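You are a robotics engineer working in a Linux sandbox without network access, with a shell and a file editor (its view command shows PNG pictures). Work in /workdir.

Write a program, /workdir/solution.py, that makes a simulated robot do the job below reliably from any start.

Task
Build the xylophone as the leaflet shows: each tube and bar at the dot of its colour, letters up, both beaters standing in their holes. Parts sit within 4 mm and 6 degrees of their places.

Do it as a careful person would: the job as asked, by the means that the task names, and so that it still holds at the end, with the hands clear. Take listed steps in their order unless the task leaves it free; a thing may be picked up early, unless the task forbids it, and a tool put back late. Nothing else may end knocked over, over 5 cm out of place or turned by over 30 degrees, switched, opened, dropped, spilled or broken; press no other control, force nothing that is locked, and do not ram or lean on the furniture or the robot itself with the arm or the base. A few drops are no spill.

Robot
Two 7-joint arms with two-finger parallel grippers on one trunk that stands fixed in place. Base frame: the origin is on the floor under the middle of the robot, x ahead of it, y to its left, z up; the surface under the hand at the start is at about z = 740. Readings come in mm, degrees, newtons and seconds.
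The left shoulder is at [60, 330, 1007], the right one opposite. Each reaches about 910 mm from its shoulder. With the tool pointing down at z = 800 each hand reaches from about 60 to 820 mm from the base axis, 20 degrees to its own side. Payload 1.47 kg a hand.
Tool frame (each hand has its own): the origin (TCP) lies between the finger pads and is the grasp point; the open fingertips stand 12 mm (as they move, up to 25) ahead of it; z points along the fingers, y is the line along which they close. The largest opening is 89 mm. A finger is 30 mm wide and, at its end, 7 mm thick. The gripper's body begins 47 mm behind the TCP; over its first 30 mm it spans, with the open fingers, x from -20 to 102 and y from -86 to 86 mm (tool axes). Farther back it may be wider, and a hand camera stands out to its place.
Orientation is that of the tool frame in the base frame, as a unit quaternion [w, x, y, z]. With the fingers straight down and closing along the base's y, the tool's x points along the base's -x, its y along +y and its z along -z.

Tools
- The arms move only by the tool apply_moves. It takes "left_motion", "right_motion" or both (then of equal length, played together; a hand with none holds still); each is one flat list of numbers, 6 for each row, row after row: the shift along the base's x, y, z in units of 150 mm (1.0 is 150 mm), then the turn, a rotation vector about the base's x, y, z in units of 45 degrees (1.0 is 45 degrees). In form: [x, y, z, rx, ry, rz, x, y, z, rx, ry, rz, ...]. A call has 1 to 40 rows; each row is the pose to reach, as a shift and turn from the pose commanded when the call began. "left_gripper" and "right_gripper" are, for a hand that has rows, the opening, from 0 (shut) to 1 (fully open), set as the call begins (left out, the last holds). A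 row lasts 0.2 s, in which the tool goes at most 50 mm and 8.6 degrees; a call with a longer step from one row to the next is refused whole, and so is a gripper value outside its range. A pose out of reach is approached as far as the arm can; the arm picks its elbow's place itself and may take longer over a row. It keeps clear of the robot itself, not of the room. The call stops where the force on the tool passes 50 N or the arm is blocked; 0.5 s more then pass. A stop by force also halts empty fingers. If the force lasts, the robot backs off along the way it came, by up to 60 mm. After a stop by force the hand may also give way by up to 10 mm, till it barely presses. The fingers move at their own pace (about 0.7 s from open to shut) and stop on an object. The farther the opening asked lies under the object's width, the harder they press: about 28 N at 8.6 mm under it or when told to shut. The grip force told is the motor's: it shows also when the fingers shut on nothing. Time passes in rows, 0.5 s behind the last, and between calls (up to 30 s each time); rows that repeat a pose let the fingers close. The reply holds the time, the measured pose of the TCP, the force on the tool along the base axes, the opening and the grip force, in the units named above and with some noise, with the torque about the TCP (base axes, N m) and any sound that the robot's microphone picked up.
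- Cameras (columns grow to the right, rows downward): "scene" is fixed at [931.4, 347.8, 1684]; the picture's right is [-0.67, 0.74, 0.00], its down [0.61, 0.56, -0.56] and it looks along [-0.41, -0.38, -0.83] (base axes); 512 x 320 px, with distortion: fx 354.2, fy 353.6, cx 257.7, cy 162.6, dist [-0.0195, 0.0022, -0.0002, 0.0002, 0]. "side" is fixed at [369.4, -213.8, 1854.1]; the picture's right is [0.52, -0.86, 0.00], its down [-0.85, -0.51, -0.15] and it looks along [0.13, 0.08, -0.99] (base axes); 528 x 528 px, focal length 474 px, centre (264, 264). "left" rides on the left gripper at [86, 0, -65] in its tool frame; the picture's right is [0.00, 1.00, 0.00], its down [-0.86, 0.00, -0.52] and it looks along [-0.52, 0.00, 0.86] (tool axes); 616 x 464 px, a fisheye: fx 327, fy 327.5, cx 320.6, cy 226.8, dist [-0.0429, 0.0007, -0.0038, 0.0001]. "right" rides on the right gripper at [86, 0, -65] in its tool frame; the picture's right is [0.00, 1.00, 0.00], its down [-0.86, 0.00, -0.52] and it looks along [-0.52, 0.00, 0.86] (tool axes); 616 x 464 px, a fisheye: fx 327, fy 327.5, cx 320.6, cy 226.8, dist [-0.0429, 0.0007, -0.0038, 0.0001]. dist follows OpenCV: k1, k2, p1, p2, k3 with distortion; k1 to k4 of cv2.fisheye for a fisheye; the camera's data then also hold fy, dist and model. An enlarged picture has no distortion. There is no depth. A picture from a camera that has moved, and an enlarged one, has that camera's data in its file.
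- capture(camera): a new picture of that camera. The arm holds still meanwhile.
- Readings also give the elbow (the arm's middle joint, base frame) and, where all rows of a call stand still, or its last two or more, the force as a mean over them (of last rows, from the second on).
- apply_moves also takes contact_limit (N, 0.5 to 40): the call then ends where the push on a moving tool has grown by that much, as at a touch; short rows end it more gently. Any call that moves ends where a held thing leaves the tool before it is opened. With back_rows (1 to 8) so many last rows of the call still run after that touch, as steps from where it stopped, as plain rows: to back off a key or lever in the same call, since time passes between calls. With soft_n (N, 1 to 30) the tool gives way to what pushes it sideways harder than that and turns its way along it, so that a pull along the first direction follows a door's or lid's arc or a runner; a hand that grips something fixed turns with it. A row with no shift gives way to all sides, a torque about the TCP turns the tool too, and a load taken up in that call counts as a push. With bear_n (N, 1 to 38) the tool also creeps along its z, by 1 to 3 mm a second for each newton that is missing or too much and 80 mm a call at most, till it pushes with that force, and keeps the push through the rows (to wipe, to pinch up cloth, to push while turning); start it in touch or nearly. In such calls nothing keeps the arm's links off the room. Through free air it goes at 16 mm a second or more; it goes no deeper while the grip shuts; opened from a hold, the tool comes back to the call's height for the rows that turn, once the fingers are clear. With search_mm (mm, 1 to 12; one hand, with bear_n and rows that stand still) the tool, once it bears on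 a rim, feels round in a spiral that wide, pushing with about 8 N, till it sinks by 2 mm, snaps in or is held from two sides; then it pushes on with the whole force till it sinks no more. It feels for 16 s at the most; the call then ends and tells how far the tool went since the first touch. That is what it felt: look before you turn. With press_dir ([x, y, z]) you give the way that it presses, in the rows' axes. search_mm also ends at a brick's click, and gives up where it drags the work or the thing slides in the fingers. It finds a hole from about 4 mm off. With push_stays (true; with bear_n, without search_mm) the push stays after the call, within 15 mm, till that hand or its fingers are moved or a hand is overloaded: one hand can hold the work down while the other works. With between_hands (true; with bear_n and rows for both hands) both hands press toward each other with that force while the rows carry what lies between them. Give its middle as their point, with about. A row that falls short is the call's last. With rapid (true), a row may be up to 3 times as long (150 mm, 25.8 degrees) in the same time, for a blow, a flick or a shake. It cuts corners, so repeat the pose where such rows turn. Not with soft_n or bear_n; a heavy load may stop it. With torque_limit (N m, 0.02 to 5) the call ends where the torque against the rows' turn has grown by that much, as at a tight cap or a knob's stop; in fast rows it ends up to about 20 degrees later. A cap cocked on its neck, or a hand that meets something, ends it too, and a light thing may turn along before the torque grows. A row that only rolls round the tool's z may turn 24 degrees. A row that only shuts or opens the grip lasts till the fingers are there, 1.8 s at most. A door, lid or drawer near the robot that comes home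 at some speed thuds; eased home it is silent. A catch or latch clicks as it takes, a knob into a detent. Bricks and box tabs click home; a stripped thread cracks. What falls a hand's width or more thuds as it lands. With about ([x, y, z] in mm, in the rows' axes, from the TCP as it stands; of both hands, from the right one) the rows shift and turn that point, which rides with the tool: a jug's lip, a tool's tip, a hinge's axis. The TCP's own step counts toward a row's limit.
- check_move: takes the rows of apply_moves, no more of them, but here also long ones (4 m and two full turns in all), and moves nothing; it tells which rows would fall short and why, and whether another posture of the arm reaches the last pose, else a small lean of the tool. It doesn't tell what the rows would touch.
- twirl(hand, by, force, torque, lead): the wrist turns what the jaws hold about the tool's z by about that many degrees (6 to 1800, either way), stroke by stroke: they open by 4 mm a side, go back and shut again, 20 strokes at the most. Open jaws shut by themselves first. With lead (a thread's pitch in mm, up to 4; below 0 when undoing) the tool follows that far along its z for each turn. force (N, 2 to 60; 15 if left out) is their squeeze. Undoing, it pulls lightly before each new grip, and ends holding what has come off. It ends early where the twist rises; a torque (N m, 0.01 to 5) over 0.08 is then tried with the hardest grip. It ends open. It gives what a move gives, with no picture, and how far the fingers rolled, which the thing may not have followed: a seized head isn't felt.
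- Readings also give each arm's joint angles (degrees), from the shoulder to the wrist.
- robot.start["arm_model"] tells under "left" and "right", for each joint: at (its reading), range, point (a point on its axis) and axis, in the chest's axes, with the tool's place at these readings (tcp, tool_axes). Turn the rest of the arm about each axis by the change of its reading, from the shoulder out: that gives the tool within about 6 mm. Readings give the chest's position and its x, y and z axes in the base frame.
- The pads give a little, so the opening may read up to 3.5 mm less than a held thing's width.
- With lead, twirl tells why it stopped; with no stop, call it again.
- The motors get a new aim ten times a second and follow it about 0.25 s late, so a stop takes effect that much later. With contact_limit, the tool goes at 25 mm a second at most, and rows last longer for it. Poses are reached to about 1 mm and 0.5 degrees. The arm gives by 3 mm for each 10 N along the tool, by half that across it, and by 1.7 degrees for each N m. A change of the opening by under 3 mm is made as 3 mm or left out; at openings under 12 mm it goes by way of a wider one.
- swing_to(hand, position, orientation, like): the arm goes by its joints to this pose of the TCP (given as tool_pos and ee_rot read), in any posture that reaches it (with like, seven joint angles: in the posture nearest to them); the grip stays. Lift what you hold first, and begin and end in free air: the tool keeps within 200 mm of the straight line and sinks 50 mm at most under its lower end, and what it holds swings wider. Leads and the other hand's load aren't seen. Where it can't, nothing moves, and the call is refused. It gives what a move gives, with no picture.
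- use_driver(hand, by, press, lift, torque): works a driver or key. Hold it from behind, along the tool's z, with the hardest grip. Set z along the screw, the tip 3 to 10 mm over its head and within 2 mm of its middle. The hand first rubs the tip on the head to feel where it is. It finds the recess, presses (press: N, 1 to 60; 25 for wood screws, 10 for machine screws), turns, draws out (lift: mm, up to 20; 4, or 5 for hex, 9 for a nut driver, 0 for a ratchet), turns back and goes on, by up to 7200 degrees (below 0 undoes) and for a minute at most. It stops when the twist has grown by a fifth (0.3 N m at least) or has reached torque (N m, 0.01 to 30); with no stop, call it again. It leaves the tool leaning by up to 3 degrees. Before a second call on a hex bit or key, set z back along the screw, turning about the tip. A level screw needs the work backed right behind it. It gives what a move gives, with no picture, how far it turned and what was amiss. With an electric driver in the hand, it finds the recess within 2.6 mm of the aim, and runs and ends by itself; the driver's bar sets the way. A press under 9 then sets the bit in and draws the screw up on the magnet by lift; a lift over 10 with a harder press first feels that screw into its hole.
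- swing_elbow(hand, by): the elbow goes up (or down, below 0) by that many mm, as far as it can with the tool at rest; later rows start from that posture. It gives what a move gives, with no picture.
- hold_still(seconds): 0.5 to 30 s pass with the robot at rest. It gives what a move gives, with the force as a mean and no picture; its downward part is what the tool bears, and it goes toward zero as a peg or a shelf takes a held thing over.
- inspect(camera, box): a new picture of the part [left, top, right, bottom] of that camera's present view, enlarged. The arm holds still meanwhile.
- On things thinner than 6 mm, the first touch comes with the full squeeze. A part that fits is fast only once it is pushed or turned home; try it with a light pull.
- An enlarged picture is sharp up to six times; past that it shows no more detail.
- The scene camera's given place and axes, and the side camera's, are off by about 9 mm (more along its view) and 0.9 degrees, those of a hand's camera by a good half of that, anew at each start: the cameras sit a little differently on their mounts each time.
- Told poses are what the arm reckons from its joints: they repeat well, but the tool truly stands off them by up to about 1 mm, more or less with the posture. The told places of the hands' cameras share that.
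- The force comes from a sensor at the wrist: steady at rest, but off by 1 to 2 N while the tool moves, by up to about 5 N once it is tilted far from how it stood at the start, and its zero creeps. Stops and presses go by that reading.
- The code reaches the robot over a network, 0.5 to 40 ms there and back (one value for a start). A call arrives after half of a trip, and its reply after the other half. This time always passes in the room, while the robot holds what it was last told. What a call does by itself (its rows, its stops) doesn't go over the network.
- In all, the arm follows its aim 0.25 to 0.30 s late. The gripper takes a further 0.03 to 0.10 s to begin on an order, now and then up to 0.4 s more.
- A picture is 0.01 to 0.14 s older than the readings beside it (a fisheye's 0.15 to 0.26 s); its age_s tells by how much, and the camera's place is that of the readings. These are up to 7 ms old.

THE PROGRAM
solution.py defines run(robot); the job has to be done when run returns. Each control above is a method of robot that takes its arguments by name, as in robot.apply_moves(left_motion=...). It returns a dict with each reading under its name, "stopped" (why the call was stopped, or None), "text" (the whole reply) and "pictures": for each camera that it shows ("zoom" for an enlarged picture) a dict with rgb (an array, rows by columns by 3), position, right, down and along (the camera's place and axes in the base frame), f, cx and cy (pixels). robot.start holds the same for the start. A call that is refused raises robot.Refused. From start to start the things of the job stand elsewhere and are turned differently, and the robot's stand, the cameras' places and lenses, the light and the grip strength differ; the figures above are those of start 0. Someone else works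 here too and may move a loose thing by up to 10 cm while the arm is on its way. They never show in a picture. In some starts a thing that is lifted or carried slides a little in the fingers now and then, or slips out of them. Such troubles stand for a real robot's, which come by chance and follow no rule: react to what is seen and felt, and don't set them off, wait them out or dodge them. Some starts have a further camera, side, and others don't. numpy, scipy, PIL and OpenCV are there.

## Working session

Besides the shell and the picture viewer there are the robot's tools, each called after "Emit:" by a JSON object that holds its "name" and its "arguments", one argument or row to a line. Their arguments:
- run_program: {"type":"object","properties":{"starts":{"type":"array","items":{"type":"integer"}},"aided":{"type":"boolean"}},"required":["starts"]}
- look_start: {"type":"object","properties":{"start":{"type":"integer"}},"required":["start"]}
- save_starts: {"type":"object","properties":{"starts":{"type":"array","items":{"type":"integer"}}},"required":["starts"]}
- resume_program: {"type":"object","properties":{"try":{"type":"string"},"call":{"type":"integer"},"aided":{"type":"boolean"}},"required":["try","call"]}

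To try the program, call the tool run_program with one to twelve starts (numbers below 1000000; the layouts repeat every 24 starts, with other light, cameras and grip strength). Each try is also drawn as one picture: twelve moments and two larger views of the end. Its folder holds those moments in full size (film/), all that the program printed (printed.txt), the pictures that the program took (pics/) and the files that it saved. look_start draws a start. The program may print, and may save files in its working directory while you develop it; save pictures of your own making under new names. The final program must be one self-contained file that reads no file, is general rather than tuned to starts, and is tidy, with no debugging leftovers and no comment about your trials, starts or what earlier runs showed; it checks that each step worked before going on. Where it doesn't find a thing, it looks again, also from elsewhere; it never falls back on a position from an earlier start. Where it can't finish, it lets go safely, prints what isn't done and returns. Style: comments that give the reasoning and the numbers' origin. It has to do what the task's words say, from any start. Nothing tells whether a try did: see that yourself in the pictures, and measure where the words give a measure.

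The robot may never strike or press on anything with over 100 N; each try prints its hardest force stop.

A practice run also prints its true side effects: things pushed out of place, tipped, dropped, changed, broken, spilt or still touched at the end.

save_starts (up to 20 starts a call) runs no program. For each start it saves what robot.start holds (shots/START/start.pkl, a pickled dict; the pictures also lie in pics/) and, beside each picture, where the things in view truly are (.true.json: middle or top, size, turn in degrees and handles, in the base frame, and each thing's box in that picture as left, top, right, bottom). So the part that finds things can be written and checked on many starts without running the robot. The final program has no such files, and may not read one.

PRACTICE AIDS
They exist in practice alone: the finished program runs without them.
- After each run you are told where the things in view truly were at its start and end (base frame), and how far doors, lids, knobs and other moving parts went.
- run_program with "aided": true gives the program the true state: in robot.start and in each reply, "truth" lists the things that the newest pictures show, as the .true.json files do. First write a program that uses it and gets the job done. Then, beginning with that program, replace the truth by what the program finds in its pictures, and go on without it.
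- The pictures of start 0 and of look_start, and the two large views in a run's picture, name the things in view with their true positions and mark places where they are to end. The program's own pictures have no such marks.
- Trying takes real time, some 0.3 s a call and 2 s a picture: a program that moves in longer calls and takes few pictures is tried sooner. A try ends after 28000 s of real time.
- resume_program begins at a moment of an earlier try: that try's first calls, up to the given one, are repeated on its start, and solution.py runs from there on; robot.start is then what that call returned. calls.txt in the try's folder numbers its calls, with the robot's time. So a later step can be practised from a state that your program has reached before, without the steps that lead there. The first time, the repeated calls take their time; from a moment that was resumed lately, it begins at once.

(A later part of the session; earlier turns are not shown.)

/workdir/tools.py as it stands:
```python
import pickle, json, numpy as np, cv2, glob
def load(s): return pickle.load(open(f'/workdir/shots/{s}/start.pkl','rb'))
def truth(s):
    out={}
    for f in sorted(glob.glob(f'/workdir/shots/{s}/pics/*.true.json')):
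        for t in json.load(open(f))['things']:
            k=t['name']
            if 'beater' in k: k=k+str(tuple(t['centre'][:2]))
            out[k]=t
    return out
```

View /workdir/v/scenes0.png

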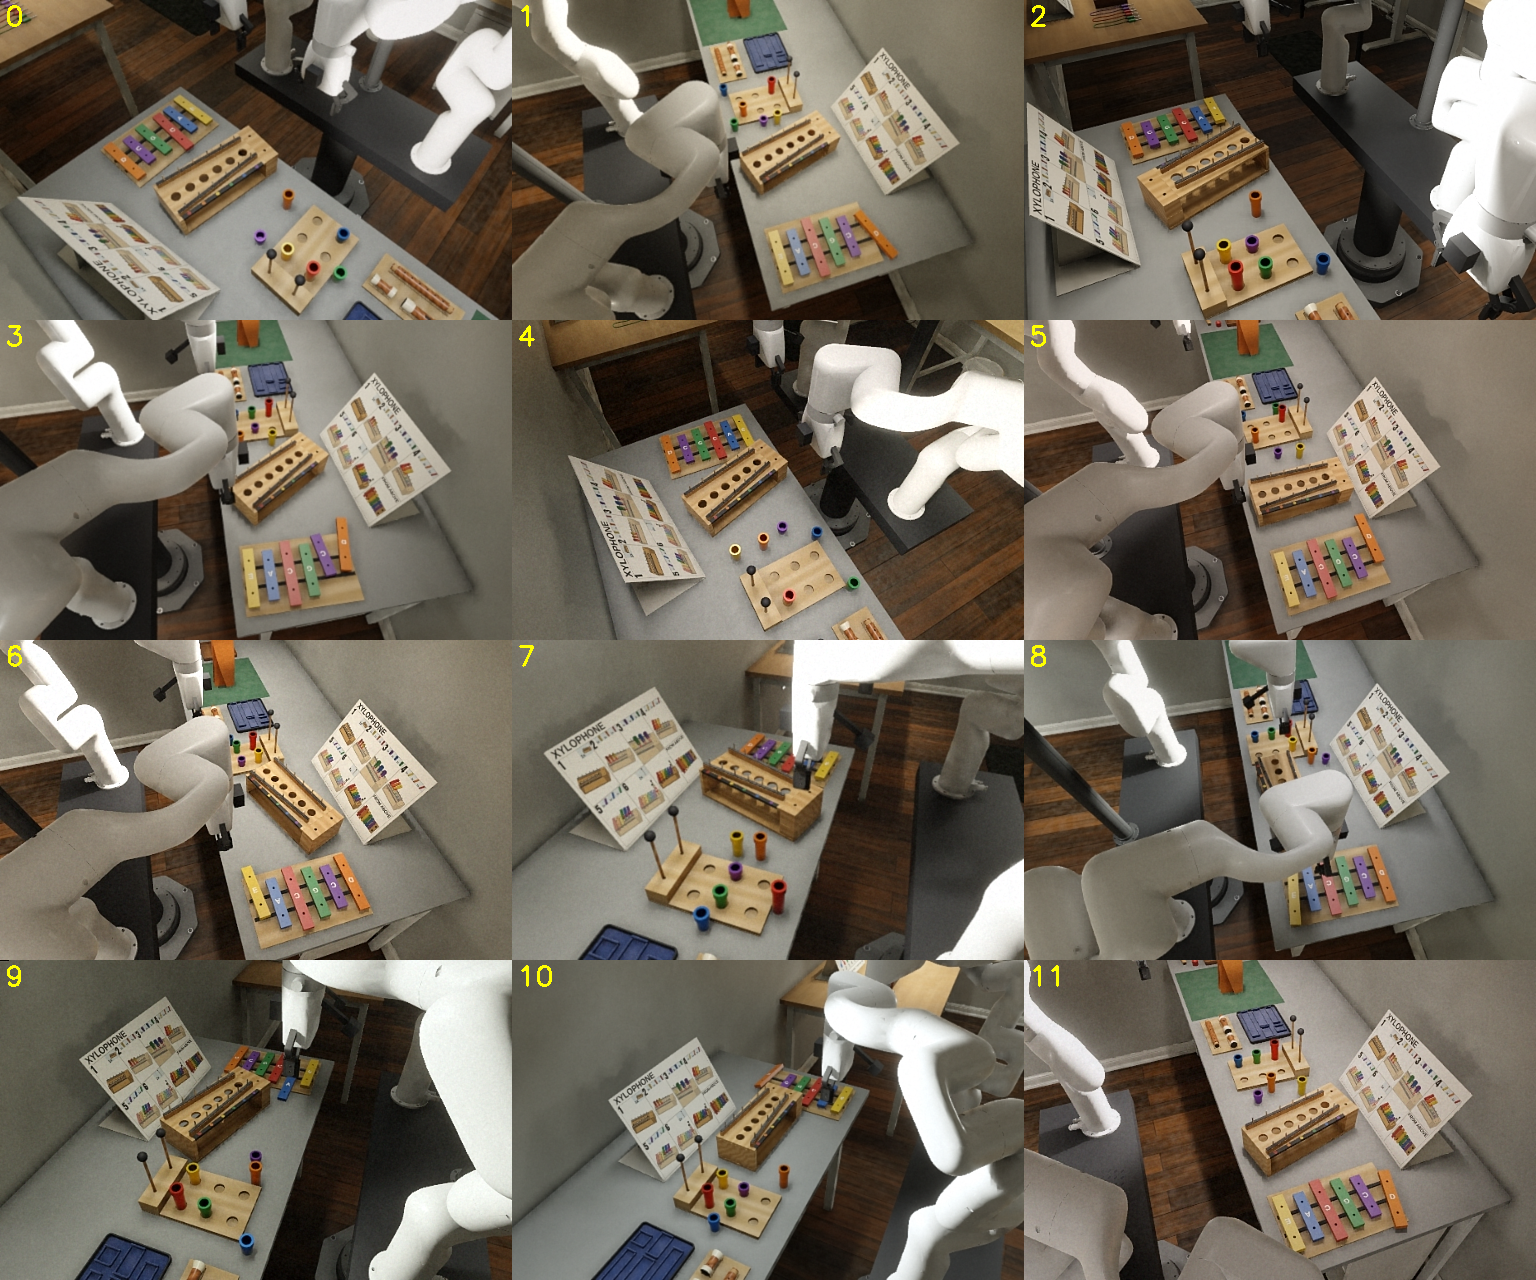

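View /workdir/v/scenes1.png

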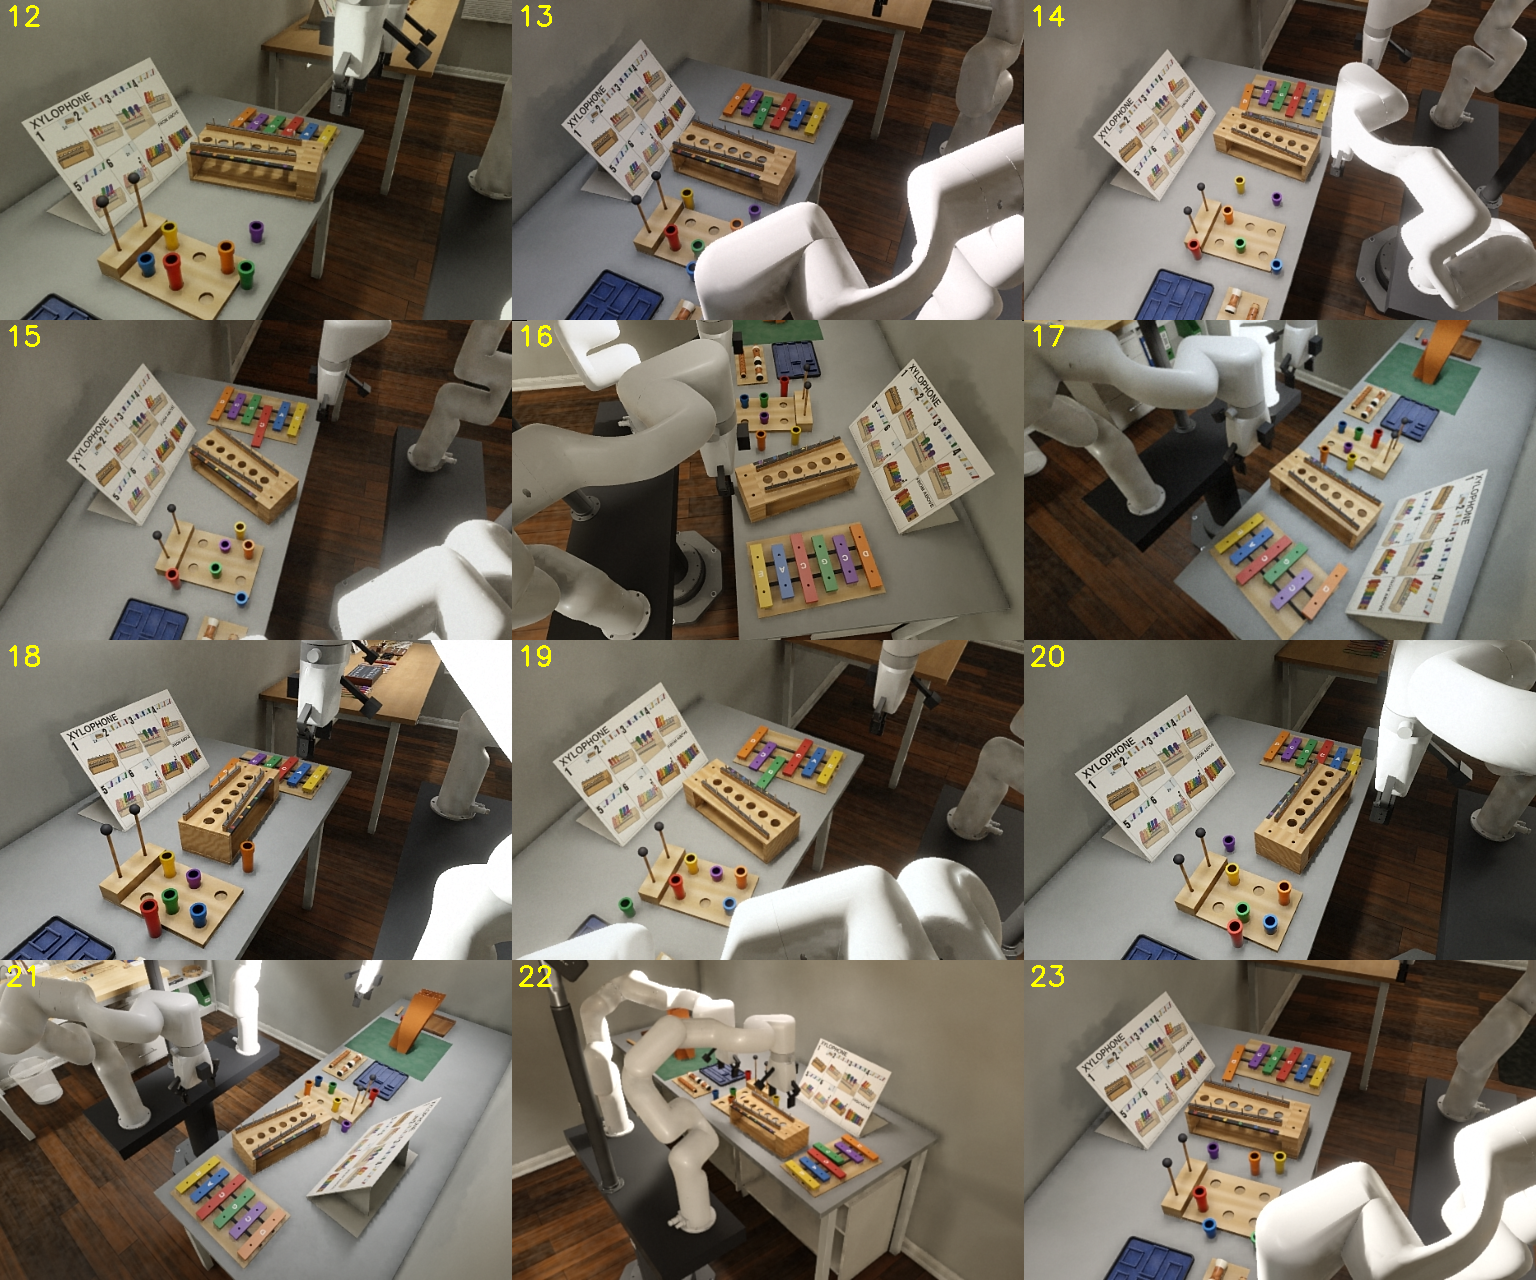

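```bash
cd /workdir; cat > base.py <<'E'
import numpy as np, cv2
from scipy.spatial.transform import Rotation as Rot
def q2R(q): return Rot.from_quat([q[1],q[2],q[3],q[0]]).as_matrix()
def down(yaw, pitch=0):
    return Rot.from_euler('z',yaw,degrees=True).as_matrix()@Rot.from_euler('y',pitch,degrees=True).as_matrix()@np.diag([-1.,1,-1])
class B:
    def __init__(s,robot): s.r=robot; s.st=robot.start
    def pose(s,h): return np.array(s.st[h+'_tool_pos']), q2R(s.st[h+'_ee_rot'])
    def go(s,h,p,R=None,**kw):
        p0,R0=s.pose(h)
        if R is None: R=R0
        d=np.array(p)-p0; rv=Rot.from_matrix(R@R0.T).as_rotvec(degrees=True)
        n=int(max(1,np.ceil(np.linalg.norm(d)/45),np.ceil(np.linalg.norm(rv)/8)))
        rows=[]
        for i in range(1,n+1): rows+=list(d*i/n/150)+list(rv*i/n/45)
        s.st=s.r.apply_moves(**{h+'_motion':rows},**kw)
        print(h,np.round(p,1),s.st[h+'_tool_pos'],s.st['stopped'],s.st[h+'_joint angles'],list(s.st['pictures']))
        return s.st
E
cat base.py > solution.py; cat >> solution.py <<'E'
def run(robot):
    b=B(robot)
    print(robot.start['text'])
    b.go('left',[400,400,1100])
    print(b.st['text'])
    b.go('right',[620,-50,1080],down(0,-25))
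    r=robot.capture(camera='right'); print(r['text'])
    r=robot.inspect(camera='right',box=[100,50,550,390]); print(r['text']); print({k:(v if k!='rgb' else v.shape) for k,v in r['pictures']['zoom'].items()})
    b.go('right',[560,-80,1020],down(0,25))
    r=robot.capture(camera='right')
    r=robot.inspect(camera='right',box=[200,30,440,210])
    r=robot.inspect(camera='right',box=[200,150,440,330])
    b.go('right',[560,-200,980],down(60,0))
    r=robot.capture(camera='right')
    r=robot.inspect(camera='right',box=[150,80,450,300])
    b.go('right',[500,-400,980],down(0,0))
    r=robot.capture(camera='right')
    r=robot.inspect(camera='side',box=[240,0,470,190])
    r=robot.inspect(camera='side',box=[190,130,350,290])
    r=robot.inspect(camera='scene',box=[150,120,280,240])
E
```

```text
(no output)
```

Emit:
{"name": "run_program", "arguments": {
  "starts": [0],
  "aided": true
}}

```text
start 0: the program ran to its end; ended at 12 s after 16 calls; force stops 0; side effects: none; picture: runs/003_start0/film.png
truly, at the start (base frame, mm): xylophone frame middle [599.0, -98.0, 810.0], turned 172.0 degrees; red resonator middle [635.0, 275.0, 788.0], turned -90.0 degrees; red bar middle [564.0, -357.0, 760.0], turned 176.0 degrees; orange resonator middle [513.0, 97.0, 778.0], turned 161.0 degrees; orange bar middle [745.0, -377.0, 760.0], turned -180.0 degrees; yellow resonator middle [635.0, 195.0, 779.0], turned -90.0 degrees; yellow bar middle [455.0, -379.0, 760.0], turned -180.0 degrees; green resonator middle [588.0, 329.0, 769.0], turned -123.0 degrees; green bar middle [629.0, -378.0, 760.0], turned -180.0 degrees; blue resonator middle [495.0, 275.0, 771.0], turned -90.0 degrees; blue bar middle [513.0, -379.0, 760.0], turned -180.0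 degrees; purple resonator middle [647.0, 112.0, 761.0], turned -58.0 degrees; purple bar middle [687.0, -377.0, 760.0], turned -180.0 degrees; xylophone beater middle [707.0, 276.0, 838.0], turned -90.0 degrees; xylophone beater middle [705.0, 195.0, 838.0], turned -90.0 degrees; tube board middle [595.0, 235.0, 762.0], turned -90.0 degrees
truly, at the end (base frame, mm): xylophone frame middle [599.0, -98.0, 810.0], turned 172.0 degrees; red resonator middle [635.0, 275.0, 788.0], turned -90.0 degrees; red bar middle [564.0, -357.0, 760.0], turned 176.0 degrees; orange resonator middle [513.0, 97.0, 778.0], turned 161.0 degrees; orange bar middle [745.0, -377.0, 760.0], turned -180.0 degrees; yellow resonator middle [635.0, 195.0, 779.0], turned -90.0 degrees; yellow bar middle [455.0, -379.0, 760.0], turned -180.0 degrees; green resonator middle [588.0, 329.0, 769.0], turned -123.0 degrees; green bar middle [629.0, -378.0, 760.0], turned -180.0 degrees; blue resonator middle [495.0, 275.0, 771.0], turned -90.0 degrees; blue bar middle [513.0, -379.0, 760.0], turned -180.0 degrees; purple resonator middle [647.0, 112.0, 761.0], turned -58.0 degrees; purple bar middle [687.0, -377.0, 760.0], turned -180.0 degrees; xylophone beater middle [707.0, 276.0, 838.0], turned -90.0 degrees; xylophone beater middle [705.0, 195.0, 838.0], turned -90.0 degrees; bar board middle [600.0, -378.0, 746.0], turned -90.0 degrees
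time_s: 0.0
left_tool_pos: [387.4, 59.1, 1071.1]
left_ee_rot: [0.0, 0.0, 1.0, 0.0]
left_wrist_force: [0.0, 0.0, 0.0]
left_ft_torque: [0.0, 0.0, 0.0]
left_width: 88.7
left_grip_force: 0.0
left_joint angles: [34.4, -10.6, 4.6, 111.2, 0.9, 79.4, -141.2]
left_elbow: [55.9, 327.8, 1305.0]
right_tool_pos: [400.9, -231.2, 1104.0]
right_ee_rot: [0.0, 0.001, 1.0, 0.0]
right_wrist_force: [0.0, 0.0, 0.0]
right_ft_torque: [0.0, 0.0, 0.0]
right_width: 88.7
right_grip_force: 0.0
right_joint angles: [78.0, -36.4, -42.5, 115.9, -23.7, 92.4, -139.5]
right_elbow: [65.1, -477.2, 1266.1]
chest position: [-0.2, -0.0, 1006.7]
chest axes: [[1.0, -0.0004, 0.0], [0.0004, 1.0, 0.0], [0.0, 0.0, 1.0]]
left [ 400  400 1100] [399.8, 400.3, 1100.4] None [32.3, -31.1, -31.9, 118.6, -15.6, 88.6, -175.5] []
time_s: 2.2
left_tool_pos: [399.8, 400.3, 1100.4]
left_ee_rot: [0.0, 0.001, 1.0, -0.002]
left_wrist_force: [-0.3, 0.0, 0.3]
left_ft_torque: [-0.01, -0.04, 0.01]
left_width: 88.7
left_grip_force: 0.2
left_joint angles: [32.3, -31.1, -31.9, 118.6, -15.6, 88.6, -175.5]
left_elbow: [-20.9, 414.1, 1280.9]
right_tool_pos: [400.9, -231.5, 1103.8]
right_ee_rot: [0.0, 0.001, 1.0, 0.0]
right_wrist_force: [0.0, -0.2, -0.2]
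right_ft_torque: [0.01, -0.03, 0.01]
right_width: 88.7
right_grip_force: 0.0
right_joint angles: [77.9, -36.4, -42.5, 116.0, -23.7, 92.4, -139.5]
right_elbow: [65.1, -477.2, 1266.1]
left joints allow a turn about the tool's z of: [60.0, -360.0]
chest position: [-0.2, -0.1, 1006.7]
chest axes: [[1.0, 0.0, 0.0], [0.0, 1.0, 0.0001], [0.0, -0.0001, 1.0]]
right [ 620  -50 1080] [621.0, -50.6, 1081.7] None [79.5, 20.8, -59.3, 91.0, 8.9, 55.2, -158.0] []
taken
0.93 times; it has an f, cx and cy of its own
{'position': array([ 515. ,  -50.9, 1104.6]), 'right': array([2.4e-03, 1.0e+00, 1.0e-04]), 'down': array([ 0.5591, -0.0014,  0.8291]), 'along': array([ 0.8291, -0.0019, -0.5591]), 'f': 305.4, 'cx': 297.9, 'cy': 320.5, 'age_s': 0.223, 'rgb': (616, 616, 3)}
right [ 560  -80 1020] [559.5, -79.0, 1018.8] None [35.9, 49.2, -36.7, 39.9, 33.5, 120.4, -165.0] []
right [ 560 -200  980] [559.7, -192.1, 981.4] None [-35.8, 89.5, 123.3, 95.4, -85.0, 124.4, -175.4] []
right [ 500 -400  980] [500.7, -400.2, 980.7] None [-66.5, 98.2, 130.0, 112.2, -81.7, 129.9, -134.0] []
```

```bash
cd /workdir; ls -R runs/003_start0; cat runs/003_start0/calls.txt | cut -c1-200
```

```text
runs/003_start0:
calls.txt
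film
film.png
pics
printed.txt
solution.py

runs/003_start0/film:
00_0s.png
01_0s.png
02_6s.png
03_6s.png
04_6s.png
05_6s.png
06_12s.png
07_12s.png
08_12s.png
09_12s.png
10_12s.png
11_12s.png

runs/003_start0/pics:
000_left.json
000_left.png
000_right.json
000_right.png
000_scene.json
000_scene.png
000_side.json
000_side.png
003_right.json
003_right.png
004_zoom.json
004_zoom.png
007_right.json
007_right.png
008_zoom.json
008_zoom.png
009_zoom.json
009_zoom.png
011_right.json
011_right.png
012_zoom.json
012_zoom.png
015_right.json
015_right.png
016_zoom.json
016_zoom.png
017_zoom.json
017_zoom.png
018_zoom.json
018_zoom.png
1 2.2 s apply_moves
2 4.1 s apply_moves
3 4.1 s capture
4 4.1 s inspect
5 6.2 s apply_moves
6 6.2 s capture
7 6.2 s inspect
8 6.2 s inspect
9 9.4 s apply_moves
10 9.4 s capture
11 9.4 s inspect
12 12.4 s apply_moves
13 12.4 s capture
14 12.4 s inspect
15 12.4 s inspect
16 12.4 s inspect
```

View /workdir/runs/003_start0/pics/004_zoom.png

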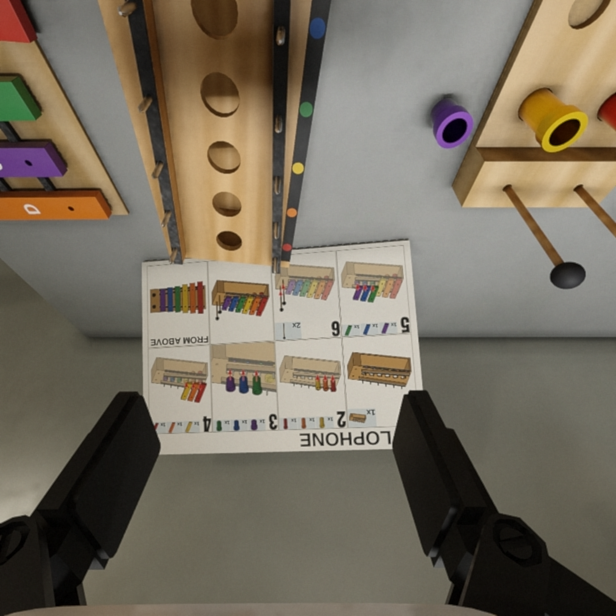

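View /workdir/runs/003_start0/pics/016_zoom.png

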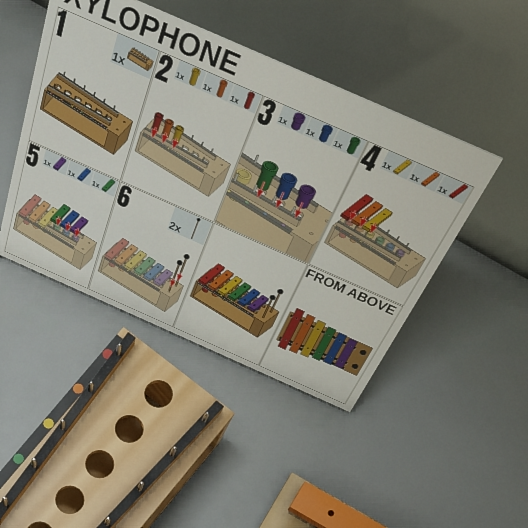

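View /workdir/runs/003_start0/pics/012_zoom.png

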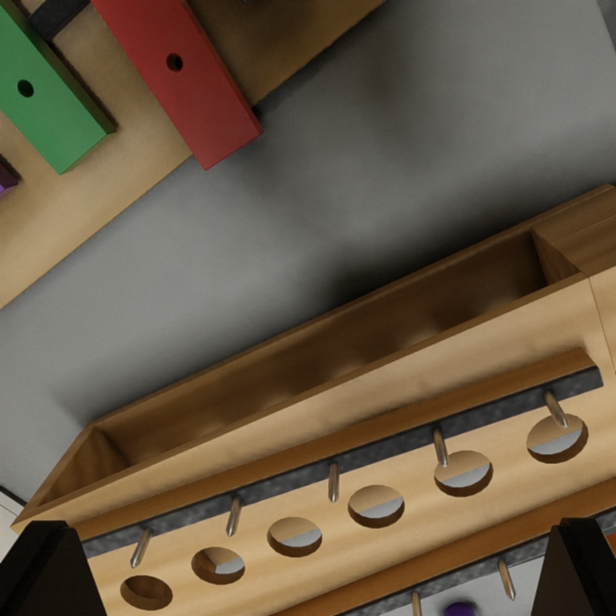

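View /workdir/runs/003_start0/pics/017_zoom.png

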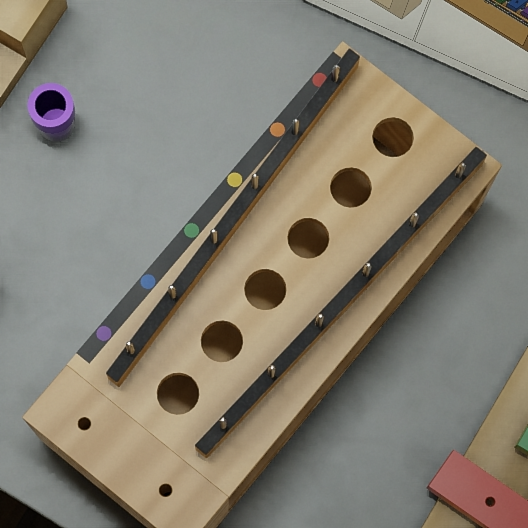

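View /workdir/runs/003_start0/pics/015_right.png

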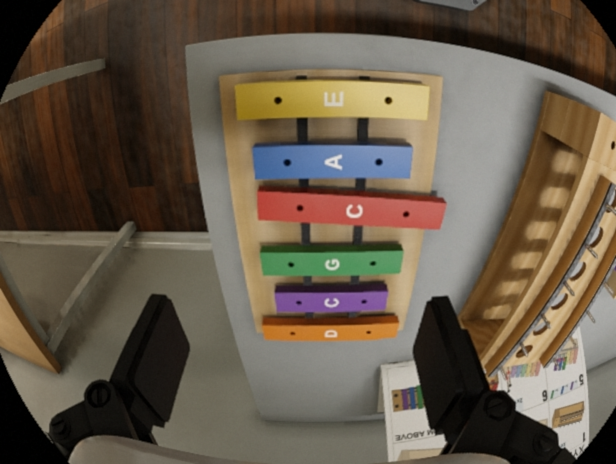

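```bash
cd /workdir; cat base.py > solution.py; cat >> solution.py <<'E'
def run(robot):
    b=B(robot)
    b.go('left',[400,400,1100])
    b.go('right',[700,-90,1000],down(0,-30))
    r=robot.capture(camera='right')
    for y in (130,230):
      for x in (140,230,320,410):
        r=robot.inspect(camera='right',box=[x,y,x+110,y+110]); print(r['text'])
E
```

```text
(no output)
```

Emit:
{"name": "run_program", "arguments": {
  "starts": [0],
  "aided": true
}}

```text
start 0: the program ran to its end; ended at 5 s after 11 calls; force stops 0; side effects: none; picture: runs/004_start0/film.png
truly, at the start (base frame, mm): xylophone frame middle [599.0, -98.0, 810.0], turned 172.0 degrees; red resonator middle [635.0, 275.0, 788.0], turned -90.0 degrees; red bar middle [564.0, -357.0, 760.0], turned 176.0 degrees; orange resonator middle [513.0, 97.0, 778.0], turned 161.0 degrees; orange bar middle [745.0, -377.0, 760.0], turned -180.0 degrees; yellow resonator middle [635.0, 195.0, 779.0], turned -90.0 degrees; yellow bar middle [455.0, -379.0, 760.0], turned -180.0 degrees; green resonator middle [588.0, 329.0, 769.0], turned -123.0 degrees; green bar middle [629.0, -378.0, 760.0], turned -180.0 degrees; blue resonator middle [495.0, 275.0, 771.0], turned -90.0 degrees; blue bar middle [513.0, -379.0, 760.0], turned -180.0 degrees; purple resonator middle [647.0, 112.0, 761.0], turned -58.0 degrees; purple bar middle [687.0, -377.0, 760.0], turned -180.0 degrees; xylophone beater middle [707.0, 276.0, 838.0], turned -90.0 degrees; xylophone beater middle [705.0, 195.0, 838.0], turned -90.0 degrees; tube board middle [595.0, 235.0, 762.0], turned -90.0 degrees
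truly, at the end (base frame, mm): xylophone frame middle [599.0, -98.0, 810.0], turned 172.0 degrees; red resonator middle [635.0, 275.0, 788.0], turned -90.0 degrees; red bar middle [564.0, -357.0, 760.0], turned 176.0 degrees; orange resonator middle [513.0, 97.0, 778.0], turned 161.0 degrees; orange bar middle [745.0, -377.0, 760.0], turned -180.0 degrees; yellow resonator middle [635.0, 195.0, 779.0], turned -90.0 degrees; yellow bar middle [455.0, -379.0, 760.0], turned -180.0 degrees; green resonator middle [588.0, 329.0, 769.0], turned -123.0 degrees; green bar middle [629.0, -378.0, 760.0], turned -180.0 degrees; blue resonator middle [495.0, 275.0, 771.0], turned -90.0 degrees; blue bar middle [513.0, -379.0, 760.0], turned -180.0 degrees; purple resonator middle [647.0, 112.0, 761.0], turned -58.0 degrees; purple bar middle [687.0, -377.0, 760.0], turned -180.0 degrees; xylophone beater middle [707.0, 276.0, 838.0], turned -90.0 degrees; xylophone beater middle [705.0, 195.0, 838.0], turned -90.0 degrees; xylophone leaflet middle [932.0, -73.0, 873.0], turned -84.0 degrees
left [ 400  400 1100] [399.8, 400.3, 1100.4] None [32.3, -31.1, -31.9, 118.6, -15.6, 88.6, -175.5] []
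right [ 700  -90 1000] [699.8, -89.5, 1001.5] None [62.3, 30.3, -48.3, 92.7, 17.2, 38.4, -166.9] []
4.35 times; it has an f, cx and cy of its own
5.27 times; it has an f, cx and cy of its own
5.17 times; it has an f, cx and cy of its own
4.06 times; it has an f, cx and cy of its own
4.25 times; it has an f, cx and cy of its own
5.17 times; it has an f, cx and cy of its own
5.10 times; it has an f, cx and cy of its own
3.95 times; it has an f, cx and cy of its own
```

```bash
cd /workdir; python3 -c "
import cv2,glob,numpy as np
fs=sorted(glob.glob('runs/004_start0/pics/*zoom.png'))
ims=[cv2.resize(cv2.imread(f),(480,480),interpolation=cv2.INTER_AREA) for f in fs]
M=np.vstack([np.hstack(ims[:4]),np.hstack(ims[4:])])[::-1,::-1]
cv2.imwrite('v/a.png',M)
"
```

```text
(no output)
```

View /workdir/v/a.png

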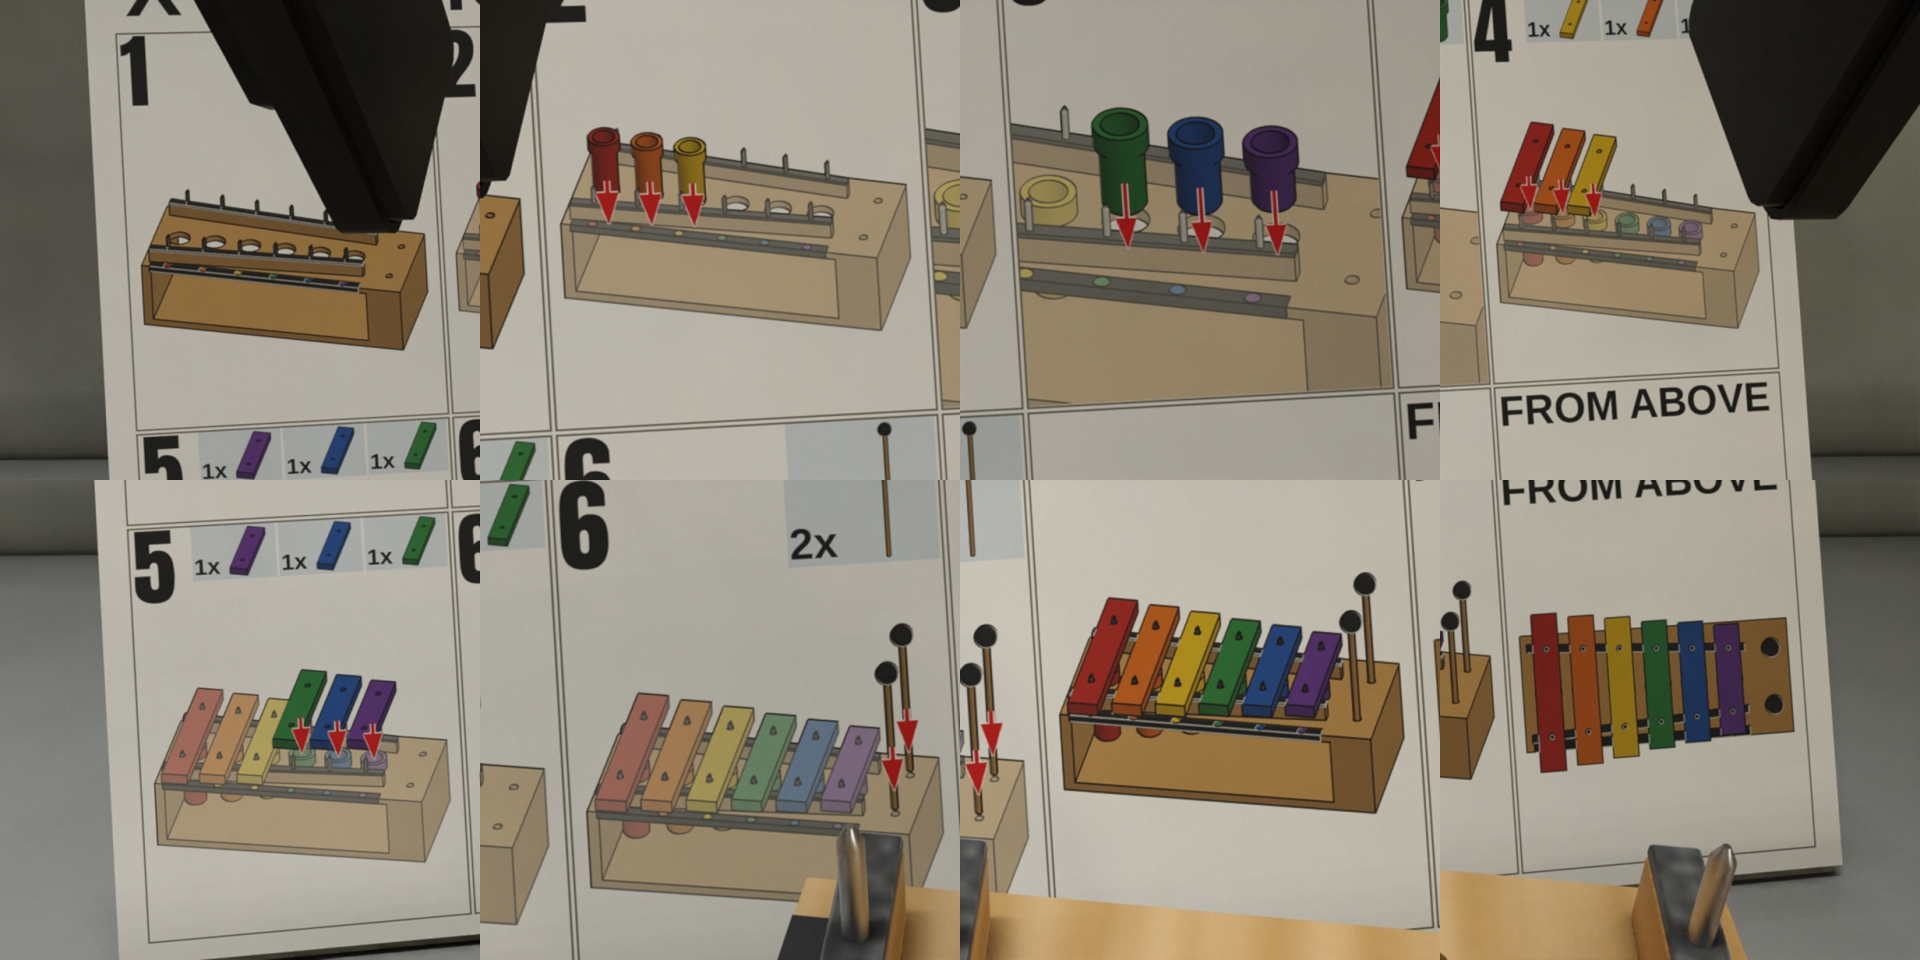

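```bash
cd /workdir; cat > kin.py <<'E'
import numpy as np, cv2
from scipy.spatial.transform import Rotation as Rot
def rot(axis,deg):
    a=np.asarray(axis,float); return Rot.from_rotvec(a/np.linalg.norm(a)*deg,degrees=True).as_matrix()
X,Y,Z=np.eye(3)
def q2R(q): return Rot.from_quat([q[1],q[2],q[3],q[0]]).as_matrix()
def R2q(R):
    x,y,z,w=Rot.from_matrix(R).as_quat(); return [w,x,y,z]
def tool(az,tilt,lean=0):
    # camera side (tool x) toward azimuth az, fingers tilted toward az by tilt
    return rot(Z,az)@rot(X,lean)@rot(Y,-tilt)@np.diag([1.,-1,-1])
class Kin:
    def __init__(s,m,chest):
        s.q0=np.array(m['at']); s.lo,s.hi=np.array(m['range']).T
        s.pt=np.array(m['point'])+chest; s.ax=np.array(m['axis']); s.ax/=np.linalg.norm(s.ax,axis=1)[:,None]
        s.tcp=np.array(m['tcp'])+chest; s.R0=np.array(m['tool_axes']).T
    def fk(s,q):
        q=np.atleast_2d(q); n=len(q); R=np.tile(np.eye(3),(n,1,1)); t=np.zeros((n,3)); P=[];A=[]
        for j in range(7):
            P.append(R@s.pt[j]+t); A.append(R@s.ax[j])
            Rj=Rot.from_rotvec(np.radians(q[:,j]-s.q0[j])[:,None]*s.ax[j]).as_matrix()
            t=t+np.einsum('nij,nj->ni',R,s.pt[j]-Rj@s.pt[j]); R=R@Rj
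        return R@s.tcp+t,R@s.R0,np.stack(P,1),np.stack(A,1)
    def ik(s,p,R,q,pref=None,it=80):
        p=np.atleast_2d(p); R=np.reshape(R,(-1,3,3)); n=len(p); q=np.broadcast_to(q,(n,7)).astype(float).copy()
        for k in range(it):
            pp,RR,P,A=s.fk(q)
            e=np.hstack([(p-pp)/300,Rot.from_matrix(R@RR.transpose(0,2,1)).as_rotvec()])
            J=np.concatenate([np.cross(A,pp[:,None]-P)/300,A],2).transpose(0,2,1)
            Ji=J.transpose(0,2,1)@np.linalg.inv(J@J.transpose(0,2,1)+2e-3*np.eye(6))
            dq=np.einsum('nij,nj->ni',Ji,e)
            if pref is not None and k<it-15:
                g=np.radians(pref-q)*np.array([1,.2,1,.2,1,.2,0.05])*0.2
                dq+=g-np.einsum('nij,nj->ni',Ji@J,g)
            dq=np.degrees(dq); dq*=np.minimum(1,15/np.maximum(1e-9,np.abs(dq).max(1)))[:,None]
            q=np.clip(q+dq,s.lo+2,s.hi-2)
        return q,np.linalg.norm(e,axis=1)*300
E
python3 -c "
from tools import *; from kin import *
d=load(0)
for h in ('left','right'):
    K=Kin(d['arm_model'][h],np.array(d['chest position']))
    print(K.fk(K.q0)[0],d[h+'_tool_pos'])
    pref=np.array([0,0,0,100,0,80,0.])
    for p,az,t in [([600,0,900],0,31),([600,0,900],90,31),([600,0,900],-90,31),([600,-330,780],90,31),([600,330,780],0,31),([780,-50,900],-30,35)]:
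        q,e=K.ik(p,tool(az,t),pref,pref); print(h,p,az,t,np.round(q[0]),np.round(e,2),np.round(K.fk(q)[2][0,3]))
"
```

```text
[[ 387.    59.3 1070.9]] [387.4, 59.1, 1071.1]
left [600, 0, 900] 0 31 [ 30.  22.   5. 109. -41.  29.  67.] [0.] [ 193.  249. 1260.]
left [600, 0, 900] 90 31 [ 43.  68.  -7.  25. -18. 107. 126.] [0.07] [ 278.  138. 1070.]
left [600, 0, 900] -90 31 [  6.  29.  22.  98.  26.  44. -83.] [0.] [ 241.  293. 1240.]
left [600, -330, 780] 90 31 [ 60.  74. -14.  33.  -3.  87. 141.] [195.77] [ 219.   81. 1039.]
left [600, 330, 780] 0 31 [  0.  24.  -0. 138.   0. -13.  -0.] [0.] [ 227.  330. 1253.]
left [780, -50, 900] -30 35 [24. 54.  6. 61. -6. 30. -0.] [0.] [ 303.  216. 1135.]
[[ 400.8 -231.  1103.9]] [400.9, -231.2, 1104.0]
right [600, 0, 900] 0 31 [ 30.  22.   5. 109. -41.  29.  66.] [0.] [ 193. -248. 1260.]
right [600, 0, 900] 90 31 [  6.  29.  22.  98.  26.  44. -83.] [0.] [ 241. -293. 1240.]
right [600, 0, 900] -90 31 [ 43.  67.  -7.  25. -18. 107. 126.] [0.06] [ 278. -138. 1071.]
right [600, -330, 780] 90 31 [ -17.   33.    7.  106.   34.   52. -125.] [0.] [ 258. -382. 1223.]
right [600, 330, 780] 0 31 [ 59.  88. -21.  14.  -5.  60.  63.] [52.23] [229. -88. 967.]
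right [780, -50, 900] -30 35 [ 33.  56. -10.  53. -27.  55.  71.] [0.] [ 293. -189. 1127.]
```

```bash
cd /workdir; cat kin.py > base.py; cat >> base.py <<'E'
PREF=np.array([0,0,0,100,0,80,0.])
class B:
    def __init__(s,robot):
        s.r=robot; s.st=dict(robot.start)
        s.K={h:Kin(robot.start['arm_model'][h],np.array(robot.start['chest position'])) for h in ('left','right')}
        s.log=[]
    def pose(s,h): return np.array(s.st[h+'_tool_pos']), q2R(s.st[h+'_ee_rot'])
    def rows(s,h,p,R):
        p0,R0=s.pose(h)
        if R is None: R=R0
        d=np.array(p)-p0; rv=Rot.from_matrix(R@R0.T).as_rotvec(degrees=True)
        n=int(max(1,np.ceil(np.linalg.norm(d)/45),np.ceil(np.linalg.norm(rv)/8)))
        rows=[]
        for i in range(1,n+1): rows+=list(d*i/n/150)+list(rv*i/n/45)
        return rows
    def go(s,h,p,R=None,**kw):
        rows=s.rows(h,p,R); rows+=rows[-6:]
        s.st.update(s.r.apply_moves(**{h+'_motion':rows},**kw))
        print(h,np.round(p,1),s.st[h+'_tool_pos'],s.st['stopped'],s.st[h+'_joint angles'],s.st['time_s'])
    def swing(s,h,p,R):
        q,e=s.K[h].ik(p,R,PREF,PREF)
        s.st.update(s.r.swing_to(hand=h,position=list(map(float,p)),orientation=R2q(R),like=list(q[0])))
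        print('swing',h,np.round(p,1),np.round(q[0]),e,s.st[h+'_tool_pos'],s.st['stopped'],s.st[h+'_joint angles'],s.st['time_s'])
    def pic(s,h,box=None,tag=''):
        r=s.r.capture(camera=h) if box is None else s.r.inspect(camera=h,box=box)
        pic=list(r['pictures'].values())[0]
        s.log.append(dict(cam=h,tag=tag,pic=pic,st={k:v for k,v in s.st.items() if k not in('pictures','arm_model')}))
        return r
    def save(s):
        import pickle; pickle.dump(s.log,open('log.pkl','wb'))
E
cat base.py > solution.py; cat >> solution.py <<'E'
def run(robot):
    b=B(robot)
    b.swing('left',[420,420,1080],tool(0,31))
    b.swing('right',[480,-250,1050],tool(30,31))
    print(b.st['text'][-400:])
    r=robot.check_move(right_motion=b.rows('right',[900,0,1000],tool(30,31))); print({k:v for k,v in r.items() if k!='pictures'})
    box=[130,37,510,417]
    for p,az,t in [([560,-110,1010],0,31),([650,-110,960],0,31),([500,-90,960],0,31),([600,-140,980],90,31),([520,-140,960],70,15),([650,-160,940],70,45),([560,-60,980],-60,20),([540,-90,980],-20,5)]:
        b.go('right',p,tool(az,t)); r=b.pic('right'); r=b.pic('right',box)
    print(r.keys())
    b.go('right',[560,-380,950],tool(0,31)); b.pic('right'); b.pic('right',box)
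    b.go('right',[600,-420,870],tool(90,31)); b.pic('right'); b.pic('right',box)
    b.go('right',[500,-400,1000],tool(0,31))
    b.go('left',[560,220,1020],tool(0,31)); b.pic('left'); b.pic('left',box)
    b.go('left',[420,200,950],tool(0,60)); b.pic('left'); b.pic('left',box)
    b.save()
E
```

```text
(no output)
```

Emit:
{"name": "run_program", "arguments": {
  "starts": [0]
}}

```text
start 0: the program ran to its end; ended at 37 s after 40 calls; force stops 0; side effects: none; picture: runs/005_start0/film.png
truly, at the start (base frame, mm): xylophone frame middle [599.0, -98.0, 810.0], turned 172.0 degrees; red resonator middle [635.0, 275.0, 788.0], turned -90.0 degrees; red bar middle [564.0, -357.0, 760.0], turned 176.0 degrees; orange resonator middle [513.0, 97.0, 778.0], turned 161.0 degrees; orange bar middle [745.0, -377.0, 760.0], turned -180.0 degrees; yellow resonator middle [635.0, 195.0, 779.0], turned -90.0 degrees; yellow bar middle [455.0, -379.0, 760.0], turned -180.0 degrees; green resonator middle [588.0, 329.0, 769.0], turned -123.0 degrees; green bar middle [629.0, -378.0, 760.0], turned -180.0 degrees; blue resonator middle [495.0, 275.0, 771.0], turned -90.0 degrees; blue bar middle [513.0, -379.0, 760.0], turned -180.0 degrees; purple resonator middle [647.0, 112.0, 761.0], turned -58.0 degrees; purple bar middle [687.0, -377.0, 760.0], turned -180.0 degrees; xylophone beater middle [707.0, 276.0, 838.0], turned -90.0 degrees; xylophone beater middle [705.0, 195.0, 838.0], turned -90.0 degrees; tube board middle [595.0, 235.0, 762.0], turned -90.0 degrees
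truly, at the end (base frame, mm): xylophone frame middle [599.0, -98.0, 810.0], turned 172.0 degrees; red resonator middle [635.0, 275.0, 788.0], turned -90.0 degrees; red bar middle [564.0, -357.0, 760.0], turned 176.0 degrees; orange resonator middle [513.0, 97.0, 778.0], turned 161.0 degrees; orange bar middle [745.0, -377.0, 760.0], turned -180.0 degrees; yellow resonator middle [635.0, 195.0, 779.0], turned -90.0 degrees; yellow bar middle [455.0, -379.0, 760.0], turned -180.0 degrees; green resonator middle [588.0, 329.0, 769.0], turned -123.0 degrees; green bar middle [629.0, -378.0, 760.0], turned -180.0 degrees; blue resonator middle [495.0, 275.0, 771.0], turned -90.0 degrees; blue bar middle [513.0, -379.0, 760.0], turned -180.0 degrees; purple resonator middle [647.0, 112.0, 761.0], turned -58.0 degrees; purple bar middle [687.0, -377.0, 760.0], turned -180.0 degrees; xylophone beater middle [707.0, 276.0, 838.0], turned -90.0 degrees; xylophone beater middle [705.0, 195.0, 838.0], turned -90.0 degrees; bar board middle [600.0, -378.0, 746.0], turned -90.0 degrees
swing left [ 420  420 1080] [ -7. -45.  -9. 147.   1.  48. -16.] [5.16435463e-13] [420.2, 420.3, 1080.5] None [-6.6, -45.1, -9.4, 146.7, 1.5, 48.0, -15.7] 3.2
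swing right [ 480 -250 1050] [  9. -30.  -3. 143.  16.  40. -33.] [5.15652458e-13] [479.6, -250.0, 1049.5] None [10.0, -30.6, -3.1, 142.8, 15.8, 39.9, -32.8] 6.1
ght_tool_pos: [479.6, -250.0, 1049.5]
right_ee_rot: [-0.069, 0.931, 0.249, 0.259]
right_wrist_force: [-0.8, 0.5, 0.5]
right_ft_torque: [-0.09, -0.06, -0.06]
right_width: 88.7
right_grip_force: 0.1
right_joint angles: [10.0, -30.6, -3.1, 142.8, 15.8, 39.9, -32.8]
right_elbow: [-42.1, -351.0, 1285.8]
chest position: [-0.2, -0.0, 1006.7]
chest axes: [[1.0, 0.0, 0.0], [0.0, 1.0, 0.0], [0.0, 0.0, 1.0]]
{'stopped': None, 'text': 'right hand would fall short: row 10, 11 (row 10: the arm is stretched; short by 45.0 mm and 0.0 degrees; no clear posture reaches the last pose from here)', 'right hand would fall short': 'row 10, 11 (row 10: the arm is stretched; short by 45.0 mm and 0.0 degrees; no clear posture reaches the last pose from here)'}
right [ 560 -110 1010] [560.3, -109.6, 1010.5] None [-8.6, -4.8, 34.9, 125.0, -20.2, 32.4, 41.4] 7.6
right [ 650 -110  960] [649.9, -110.7, 959.8] None [-6.8, 16.9, 31.4, 109.8, -39.0, 31.8, 50.6] 9.1
right [500 -90 960] [499.7, -90.1, 960.2] None [-3.6, -9.6, 35.1, 137.0, -24.1, 26.3, 51.7] 10.8
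right [ 600 -140  980] [600.6, -139.7, 980.2] None [5.2, 15.1, 3.9, 101.0, 33.8, 62.6, -96.5] 14.0
right [ 520 -140  960] [520.2, -139.7, 959.5] None [13.1, -0.5, 5.0, 121.8, 15.5, 50.4, -60.8] 15.6
right [ 650 -160  940] [650.0, -161.0, 940.2] None [1.2, 19.0, 4.5, 107.3, 56.7, 47.8, -102.7] 17.3
right [560 -60 980] [559.1, -59.0, 980.1] None [49.1, 20.3, -15.6, 91.1, -15.6, 71.5, 99.6] 21.5
right [540 -90 980] [540.8, -90.3, 980.1] None [38.2, 10.0, -11.1, 103.7, -2.0, 63.1, 48.3] 23.4
dict_keys(['stopped', 'text', '1.17 times; it has an f, cx and cy of its own', 'pictures'])
right [ 560 -380  950] [559.8, -380.3, 950.1] None [29.6, -10.2, -36.6, 142.2, -7.9, 15.1, -1.1] 25.8
right [ 600 -420  870] [599.4, -420.4, 869.9] None [15.9, 38.5, -47.8, 94.1, 54.2, 84.0, -137.8] 28.9
right [ 500 -400 1000] [500.2, -400.0, 999.5] None [8.8, -26.1, -19.1, 147.9, -6.9, 26.1, -5.6] 32.1
left [ 560  220 1020] [559.8, 219.0, 1020.1] None [-6.6, -13.2, 20.0, 133.5, -5.7, 28.6, 18.6] 34.2
left [420 200 950] [420.0, 200.8, 949.4] None [20.3, -35.8, 1.5, 166.1, -114.2, 19.8, 127.5] 36.6
```

```bash
cd /workdir; ls runs/005_start0; cat >> tools.py <<'E'
def sheet(ims,cols,name,size=None):
    if size: ims=[cv2.resize(i,(int(i.shape[1]*size/i.shape[0]),size),interpolation=cv2.INTER_AREA) for i in ims]
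    H=max(i.shape[0] for i in ims);W=max(i.shape[1] for i in ims); rows=-(-len(ims)//cols)
    M=np.zeros((H*rows,W*cols,3),np.uint8)
    for k,i in enumerate(ims):
        if i.ndim==2: i=np.dstack([i]*3)
        M[k//cols*H:k//cols*H+i.shape[0],k%cols*W:k%cols*W+i.shape[1]]=i
    cv2.imwrite('/workdir/v/'+name+'.png',M[...,::-1])
E
python3 -c "
from tools import *
L=pickle.load(open('runs/005_start0/log.pkl','rb'))
sheet([l['pic']['rgb'] for l in L[1::2]],4,'a',480)
print([(l['pic']['f'],l['pic']['cx'],l['pic']['cy']) for l in L[:2]])
"
```

```text
calls.txt
film
film.png
log.pkl
pics
printed.txt
solution.py
[(327.0, 320.6, 226.8), (383.7, 309.2, 307.4)]
```

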